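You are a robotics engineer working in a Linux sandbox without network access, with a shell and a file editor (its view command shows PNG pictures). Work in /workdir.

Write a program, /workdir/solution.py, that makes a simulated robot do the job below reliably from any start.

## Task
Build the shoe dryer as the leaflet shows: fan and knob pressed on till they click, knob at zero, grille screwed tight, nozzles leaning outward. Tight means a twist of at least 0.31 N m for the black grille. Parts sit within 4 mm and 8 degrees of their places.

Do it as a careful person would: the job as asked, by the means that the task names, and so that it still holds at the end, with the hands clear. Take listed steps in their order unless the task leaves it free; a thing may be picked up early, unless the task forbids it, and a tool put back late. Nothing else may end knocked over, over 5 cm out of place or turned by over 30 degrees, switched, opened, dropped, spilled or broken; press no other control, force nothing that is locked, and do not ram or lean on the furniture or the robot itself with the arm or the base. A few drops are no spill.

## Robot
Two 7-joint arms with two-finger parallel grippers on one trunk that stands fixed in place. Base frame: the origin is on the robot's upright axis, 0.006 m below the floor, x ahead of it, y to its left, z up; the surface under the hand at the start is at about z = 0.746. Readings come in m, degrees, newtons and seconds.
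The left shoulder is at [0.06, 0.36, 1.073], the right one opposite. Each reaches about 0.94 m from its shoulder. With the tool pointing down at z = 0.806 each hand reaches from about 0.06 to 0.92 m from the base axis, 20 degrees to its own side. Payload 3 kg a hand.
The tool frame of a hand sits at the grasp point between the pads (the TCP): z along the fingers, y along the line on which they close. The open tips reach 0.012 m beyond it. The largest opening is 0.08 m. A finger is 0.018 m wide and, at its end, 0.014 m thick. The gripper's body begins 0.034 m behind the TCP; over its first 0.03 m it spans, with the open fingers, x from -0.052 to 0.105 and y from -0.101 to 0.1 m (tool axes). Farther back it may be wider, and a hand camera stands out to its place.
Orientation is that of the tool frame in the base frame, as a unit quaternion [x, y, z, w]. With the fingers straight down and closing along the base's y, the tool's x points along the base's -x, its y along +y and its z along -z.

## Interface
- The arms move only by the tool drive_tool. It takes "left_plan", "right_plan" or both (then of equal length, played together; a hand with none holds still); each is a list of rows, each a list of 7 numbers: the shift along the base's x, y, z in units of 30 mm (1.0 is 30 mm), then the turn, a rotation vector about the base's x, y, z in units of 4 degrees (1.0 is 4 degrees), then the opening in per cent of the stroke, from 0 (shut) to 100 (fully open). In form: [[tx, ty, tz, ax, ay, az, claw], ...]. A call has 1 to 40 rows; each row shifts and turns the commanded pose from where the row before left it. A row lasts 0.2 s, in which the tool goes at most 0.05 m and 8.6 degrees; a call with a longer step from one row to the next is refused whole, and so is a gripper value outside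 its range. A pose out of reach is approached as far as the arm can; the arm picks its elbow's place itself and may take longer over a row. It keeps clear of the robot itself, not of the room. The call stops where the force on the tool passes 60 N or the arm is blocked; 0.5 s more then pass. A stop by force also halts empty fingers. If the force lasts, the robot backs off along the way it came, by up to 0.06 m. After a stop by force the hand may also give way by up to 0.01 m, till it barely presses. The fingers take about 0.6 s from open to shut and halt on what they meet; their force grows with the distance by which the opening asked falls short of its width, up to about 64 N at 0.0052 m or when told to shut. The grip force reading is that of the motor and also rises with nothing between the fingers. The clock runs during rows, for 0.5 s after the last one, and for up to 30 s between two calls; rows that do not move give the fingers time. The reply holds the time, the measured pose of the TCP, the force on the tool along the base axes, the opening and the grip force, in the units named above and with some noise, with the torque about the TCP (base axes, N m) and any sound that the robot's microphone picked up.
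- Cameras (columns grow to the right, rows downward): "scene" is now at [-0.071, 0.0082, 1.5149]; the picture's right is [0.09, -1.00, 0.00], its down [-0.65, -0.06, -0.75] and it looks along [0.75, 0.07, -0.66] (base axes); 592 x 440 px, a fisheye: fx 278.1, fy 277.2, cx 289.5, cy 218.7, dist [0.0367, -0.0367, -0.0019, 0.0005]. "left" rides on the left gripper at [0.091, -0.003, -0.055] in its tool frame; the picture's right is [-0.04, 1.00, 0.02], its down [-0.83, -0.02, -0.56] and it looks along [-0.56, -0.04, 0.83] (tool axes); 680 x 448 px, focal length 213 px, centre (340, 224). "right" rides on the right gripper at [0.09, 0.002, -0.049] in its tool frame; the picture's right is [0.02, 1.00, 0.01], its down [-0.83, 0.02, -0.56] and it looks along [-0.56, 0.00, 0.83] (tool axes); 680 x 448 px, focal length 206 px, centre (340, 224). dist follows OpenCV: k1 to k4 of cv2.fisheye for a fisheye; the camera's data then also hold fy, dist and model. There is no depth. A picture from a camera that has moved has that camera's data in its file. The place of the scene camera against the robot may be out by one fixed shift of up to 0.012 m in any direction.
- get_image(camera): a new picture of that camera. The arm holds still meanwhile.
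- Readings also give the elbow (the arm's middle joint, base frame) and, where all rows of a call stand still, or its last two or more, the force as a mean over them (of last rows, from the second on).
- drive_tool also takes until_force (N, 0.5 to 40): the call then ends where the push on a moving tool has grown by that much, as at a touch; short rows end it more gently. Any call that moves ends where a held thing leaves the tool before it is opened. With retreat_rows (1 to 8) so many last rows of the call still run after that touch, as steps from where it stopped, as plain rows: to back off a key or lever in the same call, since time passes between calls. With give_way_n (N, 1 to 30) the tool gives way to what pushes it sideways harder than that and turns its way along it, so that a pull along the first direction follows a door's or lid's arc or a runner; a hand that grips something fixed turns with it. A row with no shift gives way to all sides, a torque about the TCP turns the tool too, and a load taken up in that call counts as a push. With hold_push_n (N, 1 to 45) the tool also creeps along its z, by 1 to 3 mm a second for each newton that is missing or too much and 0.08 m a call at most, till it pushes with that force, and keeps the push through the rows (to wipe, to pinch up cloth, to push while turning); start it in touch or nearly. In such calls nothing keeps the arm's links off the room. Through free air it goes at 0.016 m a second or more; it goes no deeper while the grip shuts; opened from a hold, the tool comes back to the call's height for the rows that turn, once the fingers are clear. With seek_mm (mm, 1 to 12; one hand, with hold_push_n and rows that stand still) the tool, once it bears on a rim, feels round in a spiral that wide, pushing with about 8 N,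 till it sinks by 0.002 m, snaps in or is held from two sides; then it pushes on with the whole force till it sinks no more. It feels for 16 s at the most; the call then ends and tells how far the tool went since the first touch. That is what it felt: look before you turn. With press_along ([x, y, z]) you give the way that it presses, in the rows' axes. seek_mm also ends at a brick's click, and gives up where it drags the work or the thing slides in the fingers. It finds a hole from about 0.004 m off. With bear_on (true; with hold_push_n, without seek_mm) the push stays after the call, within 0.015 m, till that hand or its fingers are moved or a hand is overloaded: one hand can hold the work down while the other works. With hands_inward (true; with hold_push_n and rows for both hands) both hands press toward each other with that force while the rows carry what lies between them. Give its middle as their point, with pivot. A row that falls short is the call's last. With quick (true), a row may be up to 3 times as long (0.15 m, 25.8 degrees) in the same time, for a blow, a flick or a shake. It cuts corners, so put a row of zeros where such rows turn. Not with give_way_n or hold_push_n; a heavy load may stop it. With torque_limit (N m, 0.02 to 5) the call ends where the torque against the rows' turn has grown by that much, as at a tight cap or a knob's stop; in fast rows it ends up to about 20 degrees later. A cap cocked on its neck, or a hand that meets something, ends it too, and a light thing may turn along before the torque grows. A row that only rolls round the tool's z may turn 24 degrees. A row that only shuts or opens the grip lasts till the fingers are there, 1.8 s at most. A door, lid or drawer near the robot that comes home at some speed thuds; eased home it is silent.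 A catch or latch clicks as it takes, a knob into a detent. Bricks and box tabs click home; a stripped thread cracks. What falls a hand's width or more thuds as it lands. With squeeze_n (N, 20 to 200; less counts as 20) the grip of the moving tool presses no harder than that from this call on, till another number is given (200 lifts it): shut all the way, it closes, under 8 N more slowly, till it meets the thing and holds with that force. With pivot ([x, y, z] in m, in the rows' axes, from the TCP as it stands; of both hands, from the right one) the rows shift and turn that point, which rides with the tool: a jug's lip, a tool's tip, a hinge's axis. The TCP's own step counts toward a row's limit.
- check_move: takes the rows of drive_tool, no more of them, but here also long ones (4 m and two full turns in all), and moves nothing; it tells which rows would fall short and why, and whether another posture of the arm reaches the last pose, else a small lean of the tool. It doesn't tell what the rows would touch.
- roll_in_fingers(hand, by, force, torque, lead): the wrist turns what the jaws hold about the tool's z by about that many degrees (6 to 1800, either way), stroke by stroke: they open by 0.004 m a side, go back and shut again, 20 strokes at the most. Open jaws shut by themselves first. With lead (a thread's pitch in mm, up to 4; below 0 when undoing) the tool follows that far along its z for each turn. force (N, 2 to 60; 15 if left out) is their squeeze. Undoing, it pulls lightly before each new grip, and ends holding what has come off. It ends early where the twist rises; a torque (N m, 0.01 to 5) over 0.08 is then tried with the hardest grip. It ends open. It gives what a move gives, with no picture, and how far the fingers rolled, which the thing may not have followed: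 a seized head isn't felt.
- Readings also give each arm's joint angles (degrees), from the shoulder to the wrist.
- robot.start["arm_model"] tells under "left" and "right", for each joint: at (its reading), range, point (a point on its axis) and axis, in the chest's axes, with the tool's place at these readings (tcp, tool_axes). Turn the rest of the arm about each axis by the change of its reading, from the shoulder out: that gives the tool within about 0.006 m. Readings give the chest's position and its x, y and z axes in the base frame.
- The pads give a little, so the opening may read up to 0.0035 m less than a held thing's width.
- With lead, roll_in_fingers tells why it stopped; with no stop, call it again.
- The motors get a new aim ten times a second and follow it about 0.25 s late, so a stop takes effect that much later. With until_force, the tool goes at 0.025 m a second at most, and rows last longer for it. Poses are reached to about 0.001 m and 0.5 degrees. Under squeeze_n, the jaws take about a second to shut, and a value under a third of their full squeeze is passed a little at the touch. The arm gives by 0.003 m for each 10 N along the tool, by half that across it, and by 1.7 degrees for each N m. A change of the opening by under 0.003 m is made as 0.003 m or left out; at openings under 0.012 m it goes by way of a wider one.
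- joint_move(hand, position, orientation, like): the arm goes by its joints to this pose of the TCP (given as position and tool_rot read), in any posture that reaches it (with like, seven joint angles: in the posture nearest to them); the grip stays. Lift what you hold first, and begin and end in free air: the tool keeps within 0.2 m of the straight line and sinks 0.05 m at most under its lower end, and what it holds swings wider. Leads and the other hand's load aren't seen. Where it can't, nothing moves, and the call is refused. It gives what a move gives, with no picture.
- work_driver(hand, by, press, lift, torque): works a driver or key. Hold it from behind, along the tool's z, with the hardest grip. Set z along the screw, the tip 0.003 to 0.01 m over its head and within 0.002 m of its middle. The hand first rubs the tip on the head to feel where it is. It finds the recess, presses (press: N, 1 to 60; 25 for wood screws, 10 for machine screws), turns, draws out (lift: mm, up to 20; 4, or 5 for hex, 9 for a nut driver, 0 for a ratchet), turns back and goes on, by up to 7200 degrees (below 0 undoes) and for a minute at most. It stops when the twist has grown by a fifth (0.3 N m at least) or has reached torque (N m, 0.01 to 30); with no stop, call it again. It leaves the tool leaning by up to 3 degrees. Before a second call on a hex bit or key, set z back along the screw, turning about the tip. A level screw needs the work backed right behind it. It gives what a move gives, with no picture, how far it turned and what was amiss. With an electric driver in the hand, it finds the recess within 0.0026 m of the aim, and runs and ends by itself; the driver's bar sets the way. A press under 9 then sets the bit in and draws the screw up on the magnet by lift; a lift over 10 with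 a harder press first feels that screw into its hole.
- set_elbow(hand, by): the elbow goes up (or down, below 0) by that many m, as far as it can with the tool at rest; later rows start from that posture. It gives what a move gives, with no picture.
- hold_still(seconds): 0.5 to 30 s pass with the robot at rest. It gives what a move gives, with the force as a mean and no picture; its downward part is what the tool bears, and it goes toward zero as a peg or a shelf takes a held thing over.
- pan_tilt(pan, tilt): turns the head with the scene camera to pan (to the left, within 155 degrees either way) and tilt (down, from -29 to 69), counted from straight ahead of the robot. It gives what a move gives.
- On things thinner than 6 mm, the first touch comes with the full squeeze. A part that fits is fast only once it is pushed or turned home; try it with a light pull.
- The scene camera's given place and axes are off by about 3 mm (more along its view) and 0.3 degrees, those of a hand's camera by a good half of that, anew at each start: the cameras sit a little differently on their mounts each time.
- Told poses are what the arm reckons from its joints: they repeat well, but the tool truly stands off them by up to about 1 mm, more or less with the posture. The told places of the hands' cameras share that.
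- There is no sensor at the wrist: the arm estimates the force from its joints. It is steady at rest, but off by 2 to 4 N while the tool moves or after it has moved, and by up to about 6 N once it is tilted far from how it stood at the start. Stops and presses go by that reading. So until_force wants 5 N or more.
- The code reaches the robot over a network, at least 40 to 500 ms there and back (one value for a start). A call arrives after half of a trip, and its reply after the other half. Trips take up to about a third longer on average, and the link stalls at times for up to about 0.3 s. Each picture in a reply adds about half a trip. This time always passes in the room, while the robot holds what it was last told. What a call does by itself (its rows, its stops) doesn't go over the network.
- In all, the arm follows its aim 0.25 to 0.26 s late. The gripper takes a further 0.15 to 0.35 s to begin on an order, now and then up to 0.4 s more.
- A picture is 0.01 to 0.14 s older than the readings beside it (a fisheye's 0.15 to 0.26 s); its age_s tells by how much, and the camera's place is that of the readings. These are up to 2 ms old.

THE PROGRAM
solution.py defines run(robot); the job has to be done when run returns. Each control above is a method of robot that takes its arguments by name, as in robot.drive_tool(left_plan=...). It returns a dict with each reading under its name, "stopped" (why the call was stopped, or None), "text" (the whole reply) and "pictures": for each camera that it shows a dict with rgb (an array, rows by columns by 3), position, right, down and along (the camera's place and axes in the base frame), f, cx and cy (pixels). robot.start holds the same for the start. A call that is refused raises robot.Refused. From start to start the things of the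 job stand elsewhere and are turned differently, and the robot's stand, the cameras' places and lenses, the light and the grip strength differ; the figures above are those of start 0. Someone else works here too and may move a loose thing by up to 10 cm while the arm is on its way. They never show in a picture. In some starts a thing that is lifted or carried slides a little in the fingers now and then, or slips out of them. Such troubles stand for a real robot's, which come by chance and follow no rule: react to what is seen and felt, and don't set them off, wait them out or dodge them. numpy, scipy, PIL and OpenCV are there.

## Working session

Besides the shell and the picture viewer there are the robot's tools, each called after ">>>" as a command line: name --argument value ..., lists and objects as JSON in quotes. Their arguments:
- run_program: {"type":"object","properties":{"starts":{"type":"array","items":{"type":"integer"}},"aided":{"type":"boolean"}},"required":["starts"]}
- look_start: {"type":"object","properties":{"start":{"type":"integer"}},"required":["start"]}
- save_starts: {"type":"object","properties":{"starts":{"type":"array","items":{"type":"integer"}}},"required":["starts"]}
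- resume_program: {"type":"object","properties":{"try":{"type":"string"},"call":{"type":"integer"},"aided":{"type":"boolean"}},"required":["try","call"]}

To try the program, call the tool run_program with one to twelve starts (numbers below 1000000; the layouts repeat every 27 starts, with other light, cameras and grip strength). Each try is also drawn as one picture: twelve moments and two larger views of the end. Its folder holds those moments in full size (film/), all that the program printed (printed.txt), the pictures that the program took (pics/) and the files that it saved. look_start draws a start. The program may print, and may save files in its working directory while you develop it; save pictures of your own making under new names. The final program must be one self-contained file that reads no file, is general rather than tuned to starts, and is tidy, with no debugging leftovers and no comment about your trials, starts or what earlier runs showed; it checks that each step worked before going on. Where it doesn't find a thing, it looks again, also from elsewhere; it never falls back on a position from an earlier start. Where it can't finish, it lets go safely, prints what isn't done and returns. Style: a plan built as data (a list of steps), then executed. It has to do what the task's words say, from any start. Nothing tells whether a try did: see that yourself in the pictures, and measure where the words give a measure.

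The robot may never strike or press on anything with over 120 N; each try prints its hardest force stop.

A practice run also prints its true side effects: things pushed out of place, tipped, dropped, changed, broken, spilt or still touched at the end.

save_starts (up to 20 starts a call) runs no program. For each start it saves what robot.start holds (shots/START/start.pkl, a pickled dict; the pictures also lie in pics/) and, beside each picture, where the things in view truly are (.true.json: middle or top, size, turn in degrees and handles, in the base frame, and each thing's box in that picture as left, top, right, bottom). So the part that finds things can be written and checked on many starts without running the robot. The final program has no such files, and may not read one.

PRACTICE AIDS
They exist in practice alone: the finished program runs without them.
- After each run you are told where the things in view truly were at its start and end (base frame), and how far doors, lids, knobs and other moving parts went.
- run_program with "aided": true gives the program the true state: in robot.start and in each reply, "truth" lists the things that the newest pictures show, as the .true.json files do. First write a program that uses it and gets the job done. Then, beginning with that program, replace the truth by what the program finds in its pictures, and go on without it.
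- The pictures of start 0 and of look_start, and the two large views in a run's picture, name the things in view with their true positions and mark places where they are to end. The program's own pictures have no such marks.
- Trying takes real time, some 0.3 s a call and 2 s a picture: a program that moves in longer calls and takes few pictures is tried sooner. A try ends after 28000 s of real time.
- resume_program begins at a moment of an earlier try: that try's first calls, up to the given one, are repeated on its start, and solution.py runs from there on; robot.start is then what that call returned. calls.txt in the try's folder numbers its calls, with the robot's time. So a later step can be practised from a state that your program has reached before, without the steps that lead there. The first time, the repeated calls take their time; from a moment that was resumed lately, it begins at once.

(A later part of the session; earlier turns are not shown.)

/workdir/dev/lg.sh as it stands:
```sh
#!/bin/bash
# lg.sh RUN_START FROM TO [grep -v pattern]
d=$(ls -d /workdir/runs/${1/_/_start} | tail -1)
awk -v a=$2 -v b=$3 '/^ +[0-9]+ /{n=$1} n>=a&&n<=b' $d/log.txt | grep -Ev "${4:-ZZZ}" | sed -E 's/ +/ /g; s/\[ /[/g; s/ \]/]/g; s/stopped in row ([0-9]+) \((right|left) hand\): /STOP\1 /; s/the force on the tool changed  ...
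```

>>> run_program --starts '[1006,1065,1076,1120,1125,1131,1105,1022,1008,1067]'

```text
start 1006: the program ran to its end; ended at 843 s after 515 calls; force stops 0; side effects: none; picture: runs/058_start1006/film.png
truly, at the start (base frame, m): shoe dryer base middle [0.72, 0.126, 0.781], turned -91.0 degrees; short black duct middle [0.799, -0.099, 0.788], turned -37.0 degrees; teal nozzle middle [0.836, 0.488, 0.799], turned 69.0 degrees; short black duct middle [0.833, -0.28, 0.788], turned -52.0 degrees; teal nozzle middle [0.74, 0.487, 0.799], turned -127.0 degrees; long white duct middle [0.903, -0.079, 0.816], turned 132.0 degrees; teal nozzle middle [0.839, 0.331, 0.799], turned -91.0 degrees; long white duct middle [0.847, -0.194, 0.816], turned -92.0 degrees; teal nozzle middle [0.737, 0.343, 0.799], turned 2.0 degrees; yellow charcoal cartridge middle [0.969, -0.309, 0.754], turned -176.0 degrees; yellow charcoal cartridge middle [0.702, -0.262, 0.773], turned -84.0 degrees; blue filter middle [0.603, 0.446, 0.757], turned 150.0 degrees; white fan wheel middle [0.719, -0.154, 0.762], turned -84.0 degrees; black grille middle [0.622, 0.327, 0.766], turned 59.0 degrees; orange timer knob middle [0.689, 0.392, 0.758], turned -180.0 degrees; duct board middle [0.8, -0.184, 0.751], turned -84.0 degrees
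truly, at the end (base frame, m): shoe dryer base middle [0.72, 0.125, 0.781], turned -91.0 degrees; short black duct middle [0.799, -0.099, 0.788], turned -37.0 degrees; teal nozzle middle [0.836, 0.488, 0.799], turned 69.0 degrees; short black duct middle [0.833, -0.28, 0.788], turned -52.0 degrees; teal nozzle middle [0.74, 0.487, 0.799], turned -127.0 degrees; long white duct middle [0.903, -0.079, 0.816], turned 132.0 degrees; teal nozzle middle [0.839, 0.331, 0.799], turned -91.0 degrees; long white duct middle [0.847, -0.194, 0.816], turned -92.0 degrees; teal nozzle middle [0.737, 0.343, 0.799], turned 2.0 degrees; yellow charcoal cartridge middle [0.969, -0.309, 0.754], turned -176.0 degrees; yellow charcoal cartridge middle [0.72, 0.208, 0.791], turned -89.0 degrees; blue filter middle [0.72, 0.126, 0.806], turned 116.0 degrees; black grille middle [0.72, 0.125, 0.816], turned -80.0 degrees; orange timer knob middle [0.64, 0.126, 0.807], turned -91.0 degrees
[331] second cartridge: no hand can bring the part to its seat
[346] second cartridge: no hand can bring the part to its seat
[362] second cartridge: no hand can bring the part to its seat
[378] second cartridge: no hand can bring the part to its seat
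[394] second cartridge: no hand can bring the part to its seat
[410] second cartridge: no hand can bring the part to its seat
[426] second cartridge: no hand can bring the part to its seat
[441] second cartridge: no hand can bring the part to its seat
[459] second cartridge: no hand can bring the part to its seat
[475] second cartridge: no hand can bring the part to its seat
[492] second cartridge: no hand can bring the part to its seat
[508] second cartridge: no hand can bring the part to its seat
[515] Not done: second cartridge, first long duct, second long duct, first high nozzle, second high nozzle, first short duct, second short duct, first low nozzle, second low nozzle
[515] time 842.5 cpu 143

start 1065: the program ran to its end; ended at 1156 s after 719 calls; force stops 1, the hardest at 60 N; side effects: none; picture: runs/058_start1065/film.png
truly, at the start (base frame, m): shoe dryer base middle [0.631, 0.068, 0.783], turned -90.0 degrees; short black duct middle [0.666, -0.198, 0.79], turned -41.0 degrees; teal nozzle middle [0.76, 0.375, 0.801], turned 83.0 degrees; short black duct middle [0.748, -0.047, 0.763], turned 145.0 degrees; teal nozzle middle [0.685, 0.384, 0.801], turned 83.0 degrees; long white duct middle [0.655, -0.133, 0.817], turned -42.0 degrees; teal nozzle middle [0.747, 0.268, 0.801], turned -97.0 degrees; long white duct middle [0.797, -0.326, 0.81], turned 47.0 degrees; teal nozzle middle [0.652, 0.262, 0.801], turned 158.0 degrees; yellow charcoal cartridge middle [0.794, -0.17, 0.768], turned -39.0 degrees; yellow charcoal cartridge middle [0.54, -0.277, 0.776], turned -90.0 degrees; blue filter middle [0.523, 0.44, 0.76], turned -6.0 degrees; white fan wheel middle [0.567, -0.175, 0.765], turned -90.0 degrees; black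 grille middle [0.479, 0.255, 0.766], turned -19.0 degrees; orange timer knob middle [0.612, 0.398, 0.761], turned -167.0 degrees; duct board middle [0.642, -0.212, 0.754], turned -90.0 degrees
truly, at the end (base frame, m): shoe dryer base middle [0.631, 0.069, 0.783], turned -90.0 degrees; short black duct middle [0.56, 0.148, 0.838], turned -89.0 degrees; teal nozzle middle [0.56, 0.161, 0.904], turned 91.0 degrees; short black duct middle [0.56, -0.011, 0.838], turned -90.0 degrees; teal nozzle middle [0.56, -0.023, 0.904], turned -90.0 degrees; long white duct middle [0.701, 0.149, 0.866], turned -90.0 degrees; teal nozzle middle [0.702, -0.024, 0.96], turned -89.0 degrees; long white duct middle [0.702, -0.011, 0.866], turned 90.0 degrees; teal nozzle middle [0.701, 0.161, 0.96], turned 90.0 degrees; yellow charcoal cartridge middle [0.63, 0.148, 0.793], turned -117.0 degrees; yellow charcoal cartridge middle [0.631, -0.011, 0.793], turned -50.0 degrees; blue filter middle [0.631, 0.069, 0.808], turned -50.0 degrees; black grille middle [0.631, 0.069, 0.817], turned 84.0 degrees; orange timer knob middle [0.554, 0.069, 0.809], turned -91.0 degrees
[719] The shoe dryer is built.
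[719] time 1156.4 cpu 166

start 1076: the program ran to its end; ended at 1477 s after 898 calls; force stops 0; side effects: none; picture: runs/058_start1076/film.png
truly, at the start (base frame, m): shoe dryer base middle [0.659, 0.297, 0.79], turned -80.0 degrees; short black duct middle [0.709, 0.101, 0.796], turned -86.0 degrees; teal nozzle middle [0.749, 0.654, 0.807], turned 99.0 degrees; short black duct middle [0.729, -0.013, 0.796], turned 108.0 degrees; teal nozzle middle [0.618, 0.697, 0.807], turned -105.0 degrees; long white duct middle [0.868, -0.158, 0.768], turned -180.0 degrees; teal nozzle middle [0.769, 0.506, 0.807], turned 91.0 degrees; long white duct middle [0.797, -0.157, 0.768], turned -78.0 degrees; teal nozzle middle [0.693, 0.533, 0.807], turned -83.0 degrees; yellow charcoal cartridge middle [0.815, -0.104, 0.762], turned -175.0 degrees; yellow charcoal cartridge middle [0.625, -0.064, 0.782], turned -80.0 degrees; blue filter middle [0.46, 0.675, 0.761], turned -116.0 degrees; white fan wheel middle [0.635, 0.048, 0.77], turned -80.0 degrees; black grille middle [0.489, 0.494, 0.771], turned -6.0 degrees; orange timer knob middle [0.648, 0.582, 0.765], turned -179.0 degrees; duct board middle [0.719, 0.023, 0.759], turned -80.0 degrees
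truly, at the end (base frame, m): shoe dryer base middle [0.624, 0.254, 0.79], turned -81.0 degrees; short black duct middle [0.564, 0.158, 0.848], turned -81.0 degrees; teal nozzle middle [0.535, 0.339, 0.918], turned 99.0 degrees; short black duct middle [0.537, 0.326, 0.848], turned 99.0 degrees; teal nozzle middle [0.713, 0.169, 0.977], turned -80.0 degrees; long white duct middle [0.685, 0.35, 0.877], turned -81.0 degrees; teal nozzle middle [0.683, 0.363, 0.977], turned 99.0 degrees; long white duct middle [0.711, 0.182, 0.877], turned 99.0 degrees; teal nozzle middle [0.566, 0.145, 0.918], turned -81.0 degrees; yellow charcoal cartridge middle [0.637, 0.17, 0.799], turned -7.0 degrees; yellow charcoal cartridge middle [0.611, 0.338, 0.799], turned -152.0 degrees; blue filter middle [0.625, 0.255, 0.816], turned -152.0 degrees; black grille middle [0.624, 0.254, 0.825], turned 27.0 degrees; orange timer knob middle [0.543, 0.241, 0.817], turned -80.0 degrees
[277] first cartridge: the cartridge is not where it was
[603] second long duct: the part has left the fingers
[898] The shoe dryer is built.
[898] time 1477.3 cpu 255

start 1120: the program ran to its end; ended at 1096 s after 696 calls; force stops 0; side effects: none; picture: runs/058_start1120/film.png
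truly, at the start (base frame, m): shoe dryer base middle [0.635, 0.095, 0.783], turned -179.0 degrees; short black duct middle [0.914, -0.251, 0.757], turned -103.0 degrees; teal nozzle middle [0.815, 0.457, 0.801], turned 56.0 degrees; short black duct middle [0.834, -0.099, 0.789], turned -67.0 degrees; teal nozzle middle [0.705, 0.468, 0.801], turned 20.0 degrees; long white duct middle [0.717, -0.161, 0.818], turned 159.0 degrees; teal nozzle middle [0.797, 0.304, 0.801], turned -87.0 degrees; long white duct middle [0.785, -0.205, 0.818], turned -69.0 degrees; teal nozzle middle [0.724, 0.3, 0.801], turned -87.0 degrees; yellow charcoal cartridge middle [0.715, -0.275, 0.775], turned 100.0 degrees; yellow charcoal cartridge middle [0.598, -0.239, 0.775], turned -93.0 degrees; blue filter middle [0.592, 0.469, 0.759], turned -173.0 degrees; white fan wheel middle [0.632, -0.135, 0.764], turned -93.0 degrees; black grille middle [0.564, 0.272, 0.768], turned 77.0 degrees; orange timer knob middle [0.629, 0.393, 0.76], turned -114.0 degrees; duct board middle [0.706, -0.177, 0.753], turned -93.0 degrees
truly, at the end (base frame, m): shoe dryer base middle [0.635, 0.095, 0.783], turned -179.0 degrees; short black duct middle [0.553, 0.167, 0.839], turned -179.0 degrees; teal nozzle middle [0.73, 0.024, 0.964], turned 1.0 degrees; short black duct middle [0.716, 0.169, 0.839], turned 0.0 degrees; teal nozzle middle [0.54, 0.022, 0.964], turned -180.0 degrees; long white duct middle [0.718, 0.024, 0.868], turned -179.0 degrees; teal nozzle middle [0.54, 0.167, 0.907], turned -180.0 degrees; long white duct middle [0.554, 0.022, 0.868], turned 0.0 degrees; teal nozzle middle [0.729, 0.169, 0.907], turned 1.0 degrees; yellow charcoal cartridge middle [0.717, 0.096,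 0.792], turned 47.0 degrees; yellow charcoal cartridge middle [0.552, 0.094, 0.792], turned -86.0 degrees; blue filter middle [0.635, 0.095, 0.808], turned 132.0 degrees; black grille middle [0.635, 0.095, 0.817], turned 75.0 degrees; orange timer knob middle [0.634, 0.175, 0.809], turned 180.0 degrees
[696] The shoe dryer is built.
[696] time 1096.4 cpu 168

start 1125: the program ran to its end; ended at 911 s after 561 calls; force stops 0; side effects: none; picture: runs/058_start1125/film.png
truly, at the start (base frame, m): shoe dryer base middle [0.617, 0.132, 0.781], turned 4.0 degrees; short black duct middle [0.897, -0.079, 0.76], turned 122.0 degrees; teal nozzle middle [0.848, 0.476, 0.798], turned -21.0 degrees; short black duct middle [0.69, -0.184, 0.787], turned -177.0 degrees; teal nozzle middle [0.772, 0.454, 0.798], turned 83.0 degrees; long white duct middle [0.75, -0.099, 0.816], turned -52.0 degrees; teal nozzle middle [0.827, 0.335, 0.798], turned -97.0 degrees; long white duct middle [0.808, -0.201, 0.816], turned -44.0 degrees; teal nozzle middle [0.758, 0.344, 0.798], turned -97.0 degrees; yellow charcoal cartridge middle [0.626, -0.24, 0.773], turned -93.0 degrees; yellow charcoal cartridge middle [0.565, -0.237, 0.773], turned -93.0 degrees; blue filter middle [0.583, 0.521, 0.754], turned -125.0 degrees; white fan wheel middle [0.599, -0.134, 0.762], turned -93.0 degrees; black grille middle [0.507, 0.383, 0.758], turned -14.0 degrees; orange timer knob middle [0.682, 0.429, 0.757], turned -77.0 degrees; nozzle board middle [0.724, 0.404, 0.751], turned -97.0 degrees
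truly, at the end (base frame, m): shoe dryer base middle [0.617, 0.132, 0.781], turned 4.0 degrees; short black duct middle [0.704, 0.065, 0.837], turned -176.0 degrees; teal nozzle middle [0.519, 0.199, 0.962], turned -177.0 degrees; short black duct middle [0.541, 0.054, 0.837], turned -176.0 degrees; teal nozzle middle [0.707, 0.211, 0.962], turned 4.0 degrees; long white duct middle [0.694, 0.21, 0.865], turned 4.0 degrees; teal nozzle middle [0.527, 0.053, 0.905], turned -176.0 degrees; long white duct middle [0.531, 0.199, 0.865], turned 4.0 degrees; teal nozzle middle [0.717, 0.066, 0.905], turned 4.0 degrees; yellow charcoal cartridge middle [0.699, 0.138, 0.79], turned -148.0 degrees; yellow charcoal cartridge middle [0.536, 0.127, 0.79], turned -90.0 degrees; blue filter middle [0.617, 0.133, 0.806], turned -153.0 degrees; black grille middle [0.617, 0.132, 0.815], turned 13.0 degrees; orange timer knob middle [0.623, 0.054, 0.807], turned 4.0 degrees
[561] The shoe dryer is built.
[561] time 911.2 cpu 107

start 1131: the program ran to its end; ended at 1234 s after 767 calls; force stops 0; side effects: none; picture: runs/058_start1131/film.png
truly, at the start (base frame, m): shoe dryer base middle [0.665, 0.306, 0.789], turned -79.0 degrees; short black duct middle [0.743, 0.052, 0.796], turned 69.0 degrees; teal nozzle middle [0.718, 0.708, 0.808], turned 178.0 degrees; short black duct middle [0.717, 0.134, 0.796], turned 175.0 degrees; teal nozzle middle [0.642, 0.65, 0.808], turned 100.0 degrees; long white duct middle [0.894, 0.234, 0.763], turned -2.0 degrees; teal nozzle middle [0.733, 0.552, 0.808], turned -80.0 degrees; long white duct middle [0.828, 0.058, 0.825], turned -166.0 degrees; teal nozzle middle [0.67, 0.524, 0.808], turned 89.0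 degrees; yellow charcoal cartridge middle [0.867, -0.032, 0.781], turned -8.0 degrees; yellow charcoal cartridge middle [0.628, -0.045, 0.781], turned -81.0 degrees; blue filter middle [0.507, 0.683, 0.765], turned 7.0 degrees; white fan wheel middle [0.64, 0.065, 0.77], turned -81.0 degrees; black grille middle [0.517, 0.495, 0.774], turned 115.0 degrees; orange timer knob middle [0.575, 0.584, 0.766], turned -164.0 degrees
truly, at the end (base frame, m): shoe dryer base middle [0.598, 0.263, 0.789], turned -88.0 degrees; short black duct middle [0.527, 0.178, 0.846], turned 92.0 degrees; teal nozzle middle [0.675, 0.169, 0.974], turned -89.0 degrees; short black duct middle [0.521, 0.343, 0.846], turned -88.0 degrees; teal nozzle middle [0.669, 0.362, 0.974], turned 93.0 degrees; long white duct middle [0.674, 0.182, 0.875], turned -88.0 degrees; teal nozzle middle [0.521, 0.357, 0.916], turned 92.0 degrees; long white duct middle [0.669, 0.349, 0.875], turned 92.0 degrees; teal nozzle middle [0.527, 0.165, 0.916], turned -88.0 degrees; yellow charcoal cartridge middle [0.601, 0.18, 0.799], turned 41.0 degrees; yellow charcoal cartridge middle [0.595, 0.347, 0.799], turned -114.0 degrees; blue filter middle [0.599, 0.262, 0.815], turned -28.0 degrees; black grille middle [0.598, 0.263, 0.824], turned 152.0 degrees; orange timer knob middle [0.518, 0.26, 0.816], turned -88.0 degrees; nozzle board middle [0.609, 0.587, 0.76], turned -80.0 degrees
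[767] The shoe dryer is built.
[767] time 1234.2 cpu 199

start 1105: the program ran to its end; ended at 1740 s after 860 calls; force stops 0; side effects: none; picture: runs/058_start1105/film.png
truly, at the start (base frame, m): shoe dryer base middle [0.646, 0.284, 0.77], turned -81.0 degrees; short black duct middle [0.779, 0.012, 0.777], turned -50.0 degrees; teal nozzle middle [0.711, 0.676, 0.789], turned 111.0 degrees; short black duct middle [0.794, 0.106, 0.777], turned 137.0 degrees; teal nozzle middle [0.643, 0.651, 0.789], turned 111.0 degrees; long white duct middle [0.851, -0.049, 0.805], turned -173.0 degrees; teal nozzle middle [0.752, 0.568, 0.789], turned -69.0 degrees; long white duct middle [0.856, -0.186, 0.749], turned -175.0 degrees; teal nozzle middle [0.684, 0.543, 0.789], turned -69.0 degrees; yellow charcoal cartridge middle [0.856, 0.06, 0.755], turned 69.0 degrees; yellow charcoal cartridge middle [0.612, -0.091, 0.762], turned -80.0 degrees; blue filter middle [0.473, 0.607, 0.747], turned -110.0 degrees; white fan wheel middle [0.622, 0.017, 0.752], turned -80.0 degrees; black grille middle [0.42, 0.489, 0.747], turned -80.0 degrees; orange timer knob middle [0.579, 0.623, 0.748], turned 63.0 degrees; duct board middle [0.704, -0.008, 0.741], turned -80.0 degrees
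truly, at the end (base frame, m): shoe dryer base middle [0.646, 0.284, 0.77], turned -81.0 degrees; short black duct middle [0.562, 0.353, 0.826], turned 99.0 degrees; teal nozzle middle [0.703, 0.389, 0.951], turned 96.0 degrees; short black duct middle [0.588, 0.192, 0.826], turned -81.0 degrees; teal nozzle middle [0.732, 0.202, 0.951], turned -81.0 degrees; long white duct middle [0.704, 0.376, 0.855], turned 98.0 degrees; teal nozzle middle [0.56, 0.366, 0.894], turned 99.0 degrees; long white duct middle [0.73, 0.215, 0.855], turned 99.0 degrees; teal nozzle middle [0.589, 0.18, 0.894], turned -81.0 degrees; yellow charcoal cartridge middle [0.659, 0.203, 0.78], turned 33.0 degrees; yellow charcoal cartridge middle [0.633, 0.365, 0.78], turned -119.0 degrees; blue filter middle [0.646, 0.283, 0.795], turned -157.0 degrees; black grille middle [0.646, 0.284, 0.804], turned 94.0 degrees; orange timer knob middle [0.568, 0.272, 0.796], turned -82.0 degrees
[613] second high nozzle: the nozzle is not where it was
[860] The shoe dryer is built.
[860] time 1739.9 cpu 147

start 1022: the program ran to its end; ended at 1336 s after 833 calls; force stops 0; side effects: none; picture: runs/058_start1022/film.png
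truly, at the start (base frame, m): shoe dryer base middle [0.659, 0.297, 0.79], turned -80.0 degrees; short black duct middle [0.709, 0.101, 0.796], turned -86.0 degrees; teal nozzle middle [0.749, 0.654, 0.807], turned 99.0 degrees; short black duct middle [0.729, -0.013, 0.796], turned 108.0 degrees; teal nozzle middle [0.618, 0.698, 0.807], turned -105.0 degrees; long white duct middle [0.865, -0.165, 0.768], turned -1.0 degrees; teal nozzle middle [0.769, 0.506, 0.807], turned 91.0 degrees; long white duct middle [0.797, -0.154, 0.768], turned -78.0 degrees; teal nozzle middle [0.693, 0.533, 0.807], turned -83.0 degrees; yellow charcoal cartridge middle [0.829, -0.112, 0.762], turned -177.0 degrees; yellow charcoal cartridge middle [0.625, -0.064, 0.782], turned -80.0 degrees; blue filter middle [0.46, 0.675, 0.761], turned -115.0 degrees; white fan wheel middle [0.635, 0.048, 0.77], turned -80.0 degrees; black grille middle [0.488, 0.494, 0.771], turned -6.0 degrees; orange timer knob middle [0.647, 0.583, 0.765], turned -179.0 degrees; duct board middle [0.719, 0.024, 0.759], turned -80.0 degrees
truly, at the end (base frame, m): shoe dryer base middle [0.658, 0.297, 0.79], turned -80.0 degrees; short black duct middle [0.601, 0.201, 0.848], turned -79.0 degrees; teal nozzle middle [0.603, 0.187, 0.918], turned -79.0 degrees; short black duct middle [0.569, 0.367, 0.848], turned 100.0 degrees; teal nozzle middle [0.749, 0.215, 0.977], turned -80.0 degrees; long white duct middle [0.717, 0.394, 0.877], turned 101.0 degrees; teal nozzle middle [0.714, 0.407, 0.977], turned 101.0 degrees; long white duct middle [0.747, 0.228, 0.877], turned 101.0 degrees; teal nozzle middle [0.567, 0.38, 0.918], turned 100.0 degrees; yellow charcoal cartridge middle [0.674, 0.214,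 0.799], turned -19.0 degrees; yellow charcoal cartridge middle [0.643, 0.381, 0.799], turned -141.0 degrees; blue filter middle [0.659, 0.297, 0.816], turned -143.0 degrees; black grille middle [0.658, 0.297, 0.825], turned 28.0 degrees; orange timer knob middle [0.578, 0.282, 0.817], turned -80.0 degrees
[365] first long duct: the long duct is not where it was
[537] first high nozzle: the part has left the fingers
[681] first low nozzle: the part has left the fingers
[681] withdrawing: the part has left the fingers
[753] second low nozzle: the part has left the fingers
[833] The shoe dryer is built.
[833] time 1335.9 cpu 205

start 1008: the program ran to its end; ended at 3623 s after 1840 calls; force stops 2, the hardest at 120 N; side effects: dryer duct0 on the floor; dryer board b was pushed out of place; picture: runs/058_start1008/film.png
truly, at the start (base frame, m): shoe dryer base middle [0.632, 0.213, 0.788], turned 1.0 degrees; short black duct middle [0.766, 0.022, 0.795], turned -43.0 degrees; teal nozzle middle [0.759, 0.55, 0.806], turned 100.0 degrees; short black duct middle [0.682, -0.239, 0.763], turned 174.0 degrees; teal nozzle middle [0.608, 0.648, 0.766], turned 93.0 degrees; long white duct middle [0.792, -0.072, 0.823], turned 154.0 degrees; teal nozzle middle [0.777, 0.448, 0.806], turned -80.0 degrees; long white duct middle [0.703, -0.082, 0.823], turned 108.0 degrees; teal nozzle middle [0.709, 0.436, 0.806], turned -80.0 degrees; yellow charcoal cartridge middle [0.634, -0.14, 0.781], turned -92.0 degrees; yellow charcoal cartridge middle [0.572, -0.137, 0.781], turned -92.0 degrees; blue filter middle [0.502, 0.514, 0.763], turned 26.0 degrees; white fan wheel middle [0.605, -0.034, 0.77], turned -92.0 degrees; black grille middle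 [0.616, 0.403, 0.774], turned -152.0 degrees; orange timer knob middle [0.613, 0.514, 0.765], turned 45.0 degrees; duct board middle [0.679, -0.075, 0.759], turned -92.0 degrees
truly, at the end (base frame, m): shoe dryer base middle [0.469, 0.23, 0.788], turned -21.0 degrees; short black duct middle [0.096, 0.33, 0.023], turned 97.0 degrees; teal nozzle middle [0.447, 0.435, 0.774], turned 51.0 degrees; short black duct middle [0.419, 0.265, 0.832], turned -5.0 degrees; teal nozzle middle [0.149, 0.092, 0.067], turned 83.0 degrees; long white duct middle [0.571, 0.269, 0.873], turned -21.0 degrees; teal nozzle middle [0.406, 0.331, 0.969], turned 161.0 degrees; long white duct middle [0.418, 0.327, 0.873], turned 160.0 degrees; teal nozzle middle [0.583, 0.265, 0.969], turned -21.0 degrees; yellow charcoal cartridge middle [0.545, 0.202, 0.798], turned -118.0 degrees; yellow charcoal cartridge middle [0.392, 0.259, 0.798], turned -123.0 degrees; blue filter middle [0.469, 0.231, 0.813], turned -26.0 degrees; black grille middle [0.469, 0.23, 0.823], turned 95.0 degrees; orange timer knob middle [0.441, 0.157, 0.815], turned -23.0 degrees; nozzle board middle [0.559, 0.5, 0.759], turned -90.0 degrees
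[549] second low nozzle: the base is not where it was
[551] withdrawing: the right arm stopped: stopped in row 5 (right hand): the force on the tool passed its limit at 120 N (the readings are from after the stop); the commanded pose is now the measured one
[560] second low nozzle: the part has left the fingers
[767] first cartridge: the right arm stopped: stopped in row 1 (right hand): the force on the tool passed its limit at 64 N (the readings are from after the stop); the commanded pose is now the measured one
[788] first long duct: the short duct is not where it was
[812] first long duct: the long duct is not where it was
[841] first long duct: the fingers did not close on the part
[866] first long duct: the long duct is not where it was
[893] first long duct: the fingers met something on the way down
[914] first long duct: the long duct is not where it was
[945] first long duct: the fingers did not close on the part
[966] first long duct: the long duct is not where it was
[989] first long duct: the long duct is not where it was
[1019] first long duct: the fingers did not close on the part
[1057] first long duct: the fingers met something on the way down
[1316] first short duct: the short duct is not where it was
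[1337] first short duct: the right arm stopped: out of reach
[1448] first short duct: the short duct is not where it was
[1551] first short duct: the short duct is not where it was
[1595] first short duct: the short duct is not where it was
[1615] first short duct: no hand can bring the part to its seat
[1635] first short duct: no hand can bring the part to its seat
[1649] first short duct: no hand can bring the part to its seat
[1671] first short duct: no hand can bring the part to its seat
[1748] first short duct: the short duct is not where it was
[1818] first short duct: the short duct is not where it was
[1835] first short duct: the short duct is not where it was
[1840] Not done: first short duct, second short duct, first low nozzle, second low nozzle
[1840] time 3622.8 cpu 1185

start 1067: the program ran to its end; ended at 1062 s after 660 calls; force stops 0; side effects: none; picture: runs/058_start1067/film.png
truly, at the start (base frame, m): shoe dryer base middle [0.66, 0.11, 0.785], turned -82.0 degrees; short black duct middle [0.732, -0.152, 0.792], turned 59.0 degrees; teal nozzle middle [0.752, 0.626, 0.762], turned 154.0 degrees; short black duct middle [0.706, -0.067, 0.792], turned -21.0 degrees; teal nozzle middle [0.623, 0.483, 0.804], turned 50.0 degrees; long white duct middle [0.759, -0.235, 0.821], turned -101.0 degrees; teal nozzle middle [0.727, 0.332, 0.804], turned -93.0 degrees; long white duct middle [0.839, -0.1, 0.821], turned -96.0 degrees; teal nozzle middle [0.631, 0.322, 0.804], turned 12.0 degrees; yellow charcoal cartridge middle [0.802, -0.222, 0.778], turned 124.0 degrees; yellow charcoal cartridge middle [0.604, -0.234, 0.778], turned -83.0 degrees; blue filter middle [0.497, 0.474, 0.761], turned 167.0 degrees; white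 fan wheel middle [0.619, -0.124, 0.766], turned -83.0 degrees; black grille middle [0.524, 0.33, 0.77], turned -30.0 degrees; orange timer knob middle [0.585, 0.415, 0.762], turned 157.0 degrees; duct board middle [0.701, -0.153, 0.755], turned -83.0 degrees
truly, at the end (base frame, m): shoe dryer base middle [0.66, 0.11, 0.785], turned -82.0 degrees; short black duct middle [0.575, 0.183, 0.843], turned 98.0 degrees; teal nozzle middle [0.573, 0.196, 0.912], turned 98.0 degrees; short black duct middle [0.599, 0.017, 0.843], turned -82.0 degrees; teal nozzle middle [0.746, 0.023, 0.97], turned -82.0 degrees; long white duct middle [0.722, 0.203, 0.872], turned -82.0 degrees; teal nozzle middle [0.6, 0.004, 0.912], turned -82.0 degrees; long white duct middle [0.744, 0.037, 0.872], turned -82.0 degrees; teal nozzle middle [0.72, 0.216, 0.97], turned 97.0 degrees; yellow charcoal cartridge middle [0.671, 0.028, 0.795], turned 118.0 degrees; yellow charcoal cartridge middle [0.649, 0.193, 0.795], turned -108.0 degrees; blue filter middle [0.66, 0.11, 0.811], turned 137.0 degrees; black grille middle [0.66, 0.11, 0.82], turned -11.0 degrees; orange timer knob middle [0.58, 0.099, 0.812], turned -83.0 degrees; nozzle board middle [0.62, 0.395, 0.756], turned -93.0 degrees
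[278] first cartridge: the cartridge is not where it was
[660] The shoe dryer is built.
[660] time 1061.7 cpu 113
```

```bash
cd /workdir/dev && W=170 ./lg.sh 058_1008 525 565
```

```text
 525 t720 R hand_over/travel/drive 6 [39.8 104.3 -57.3] -> [461. 47.1 1009.3] F [0. -1. -2.1] Tz 0.0 w59.0 E3
 526 t721 R travel/reach/drive 1 [0. 0.1 -8.8] -> [460.8 47.4 1000.4] F [-2.2 -0.3 -0.6] Tz -0.34 w59.0 E3
 527 t723 L hand_over/reach/drive 6 [-0.3 -119.5 0.5] -> [443.4 157.1 945.2] F [-3.2 6.2 3.5] Tz 0.46 w32.5 E2
 528 t724 L hand_over/reach/drive 1 [0.7 -2.8 -0.7] -> [444.1 156.3 945.6] F [-5.6 9.9 6.4] Tz 0.9 w32.5 E1
 529 t725 L hand_over/reach/drive 1 [-0. -2. -1.1] -> [445.1 156.2 945.6] F [-6.9 12.5 9.9] Tz 1.24 w32.5 E1
 530 img right hand_over/look
 531 t726 R hand_over/reach/drive 4 [-2.5 23.9 -7.6] -> [458.1 72.3 992.3] F [-2.4 0.3 -1.8] Tz -0.15 w59.0 E6
 532 t727 R hand_over/reach/drive 1 [0.1 -0.2 0.1] -> [458.7 71.6 992.9] F [-2.3 -0.5 -1.2] Tz -0.21 w59.0 E6
 533 img right hand_over/look
 534 t729 R hand_over/reach/drive 4 [-3.2 22.3 -11.4] -> [455. 94.3 981.3] F [-0.3 -1.1 -0.4] Tz -0.01 w59.0 E9
 535 t730 R hand_over/close_on/grip 1 [0. 0. 0.] -> [455.3 94.2 981.6] F [-0.5 -0.2 -0.7] Tz -0.27 w43.2 E9
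 536 t732 L hand_over/grip 1 [0. 0. 0.] -> [445.3 155.5 945.3] F [-5. 10.6 8.7] Tz 1.12 w48.5 E1
 537 t733 L hand_over/drive 5 [1. 48.9 23.9] -> [446.4 198.8 966.6] F [1.9 -0.7 -0.5] Tz -0.47 w48.5 E2
 538 t734 L hand_over/drive 3 [0. 80. 0.] -> [445.8 278.9 967.] F [1.9 -0.2 0.] Tz -0.11 w48.5 E1
 539 t736 R hand_over/drive 3 [0.2 -80. -0.1] -> [455.5 13.7 981.1] F [-1.5 -0.6 -0.6] Tz -0.15 w43.2 E3
 540 t737 L fly/travel/drive 4 [-0.2 0.3 94.8] -> [445.6 279.1 1061.4] F [1.6 -1. 0.3] Tz -0.26 w48.5 E2
 541 t738 L fly/travel/drive 4 [-43.8 113.5 0.] -> [402.1 392.9 1062.2] F [1. -0.6 1.3] Tz -0.06 w48.5 E2
 542 t740 L fly/travel/drive 5 [-62.1 132.5 28.3] -> [339.9 525.1 1089.9] F [0.5 0.9 0.2] Tz 0.04 w48.5 E9
 543 t744 L hand_over/park/straighten joint 1 [0 0 0] hand=left position=[0.34, 0.5251734596580465, 1.09] orientation=[0.0, 1.0, 0.0, 6.123233995736766e-17] like=[30.5365
 544 img right hand_over/watch/look
 held nozzle 0.62 0.42 [0.1 0.1 0.1 -0.2 -0. 0.2] 
 545 t746 R carry/travel/drive 7 [11.8 65. -0.2] -> [468.2 78.6 981.3] F [-1. -1.3 -1.5] Tz -0.07 w43.2 E9
 546 t748 R carry/travel/drive 7 [60.3 61.1 21.3] -> [529. 138.7 1001.9] F [1.2 -3.8 -2.9] Tz -0.13 w43.2 E5
 547 t749 R travel/reach/drive 1 [-0.3 0.3 -26.7] -> [531.7 138.9 981.7] F [3.1 -6.8 8.3] Tz -0.24 w43.2 E6
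 548 t750 R travel/reach/drive 1 [-3.9 1. -6.1] -> [528.6 138.8 976.] F [3.6 -7.1 10.1] Tz -0.23 w43.2 E2
 549 img right insert/watch/look
 held nozzle 0.55 0.26 [0.2 0.9 0.2 -0.1 -0. -0.1] 
 follow base 0.09 [0. 0. 0. 0. 0. 0.] LOST
!! second low nozzle: the base is not where it was
== STEP second low nozzle 1 call 549 t 749.8 cpu 132
 550 t751 R carry/travel/drive 2 [0.6 -0.8 29.8] -> [525.5 138.9 998.] F [2.7 -2.3 -2.8] Tz -0.3 w43.2 E2
 551 t753 R carry/travel/drive 5 [-73.1 38.3 -76.9] -> [469.6 176.3 971.3] F [-0.5 2. -1.4] Tz -0.14 w43.2 E12 heard: thud stops so far: 1, the hardest at 120 N STOP5 the
!! withdrawing: the right arm stopped: STOP5 the force on the tool passed its limit at 120 N (the readings are from after the stop); the commanded pose is now the measure
 552 t755 R fly/travel/drive 6 [24.6 -190.1 107.7] -> [495.6 -15.8 1081.7] F [-0.2 0.1 -1.5] Tz -0.07 w43.2 E0 heard: thud, thud, thud stops so far: 1, the hardest at 120
 553 t756 R fly/travel/drive 5 [-57.3 -172.3 32.4] -> [438. -188. 1114.1] F [-0.3 0.8 -0.4] Tz -0.1 w43.2 E14 stops so far: 1, the hardest at 120 N
 554 t758 R fly/travel/drive 4 [-98.2 -121.9 -20.2] -> [340. -310.2 1094.2] F [0.5 -0.8 -0.1] Tz -0.21 w43.2 E44 stops so far: 1, the hardest at 120 N
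 555 t759 R withdraw/park/straighten joint 1 [0 0 0] hand=right position=[0.34, -0.31, 1.09] orientation=[0.0, 1.0, 0.0, 6.123233995736766e-17] like=[10.124671655397805, 
 556 t761 R carry/travel/drive 3 [67.3 93.3 -0.1] -> [407.2 -216.3 1089.6] F [-1.3 -0.6 -2.1] Tz 0.04 w43.2 E16 stops so far: 1, the hardest at 120 N
 557 t762 R carry/travel/drive 4 [41.7 138.6 -38.2] -> [448.8 -77.1 1051.9] F [0. -0.3 0.4] Tz -0.21 w43.2 E12 stops so far: 1, the hardest at 120 N
 558 t764 R carry/travel/drive 5 [-16.1 153.4 -81.5] -> [432.5 75.8 969.7] F [0.4 -1.5 -1.] Tz -0.35 w43.2 E20 stops so far: 1, the hardest at 120 N
 559 t766 R carry/travel/drive 5 [-72.2 122.6 -107.] -> [378.5 185.6 892.5] F [0.5 0.1 0.6] Tz -0.07 w1.5 E42 heard: thud stops so far: 1, the hardest at 120 N STOP5 the 
!! second low nozzle: the part has left the fingers
== STEP second low nozzle 2 call 560 t 765.7 cpu 132
 561 t768 R fly/travel/drive 2 [-2.1 -0.2 44.3] -> [374.1 185.2 936.] F [0.2 -0.4 -0.5] Tz -0.04 w0.0 E40 stops so far: 1, the hardest at 120 N
 562 t771 R fly/travel/drive 6 [74.2 -176.2 87.1] -> [448.6 9.2 1022.9] F [-0.2 -0.7 0.1] Tz -0.24 w0.0 E1 stops so far: 1, the hardest at 120 N
 563 t773 R fly/travel/drive 6 [-25.1 -191.3 65.5] -> [423.4 -182.1 1088.] F [0.1 -0.6 0.4] Tz -0.29 w0.0 E17 stops so far: 1, the hardest at 120 N
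 564 t774 R fly/travel/drive 4 [-83.3 -127.7 3.3] -> [340.2 -309.2 1091.9] F [0. 0.8 0.3] Tz -0.13 w0.0 E1 stops so far: 1, the hardest at 120 N
 565 t776 R withdraw/park/straighten joint 1 [0 0 0] hand=right position=[0.34, -0.31, 1.09] orientation=[0.0, 1.0, 0.0, 6.123233995736766e-17] like=[10.124671655397805, 
```

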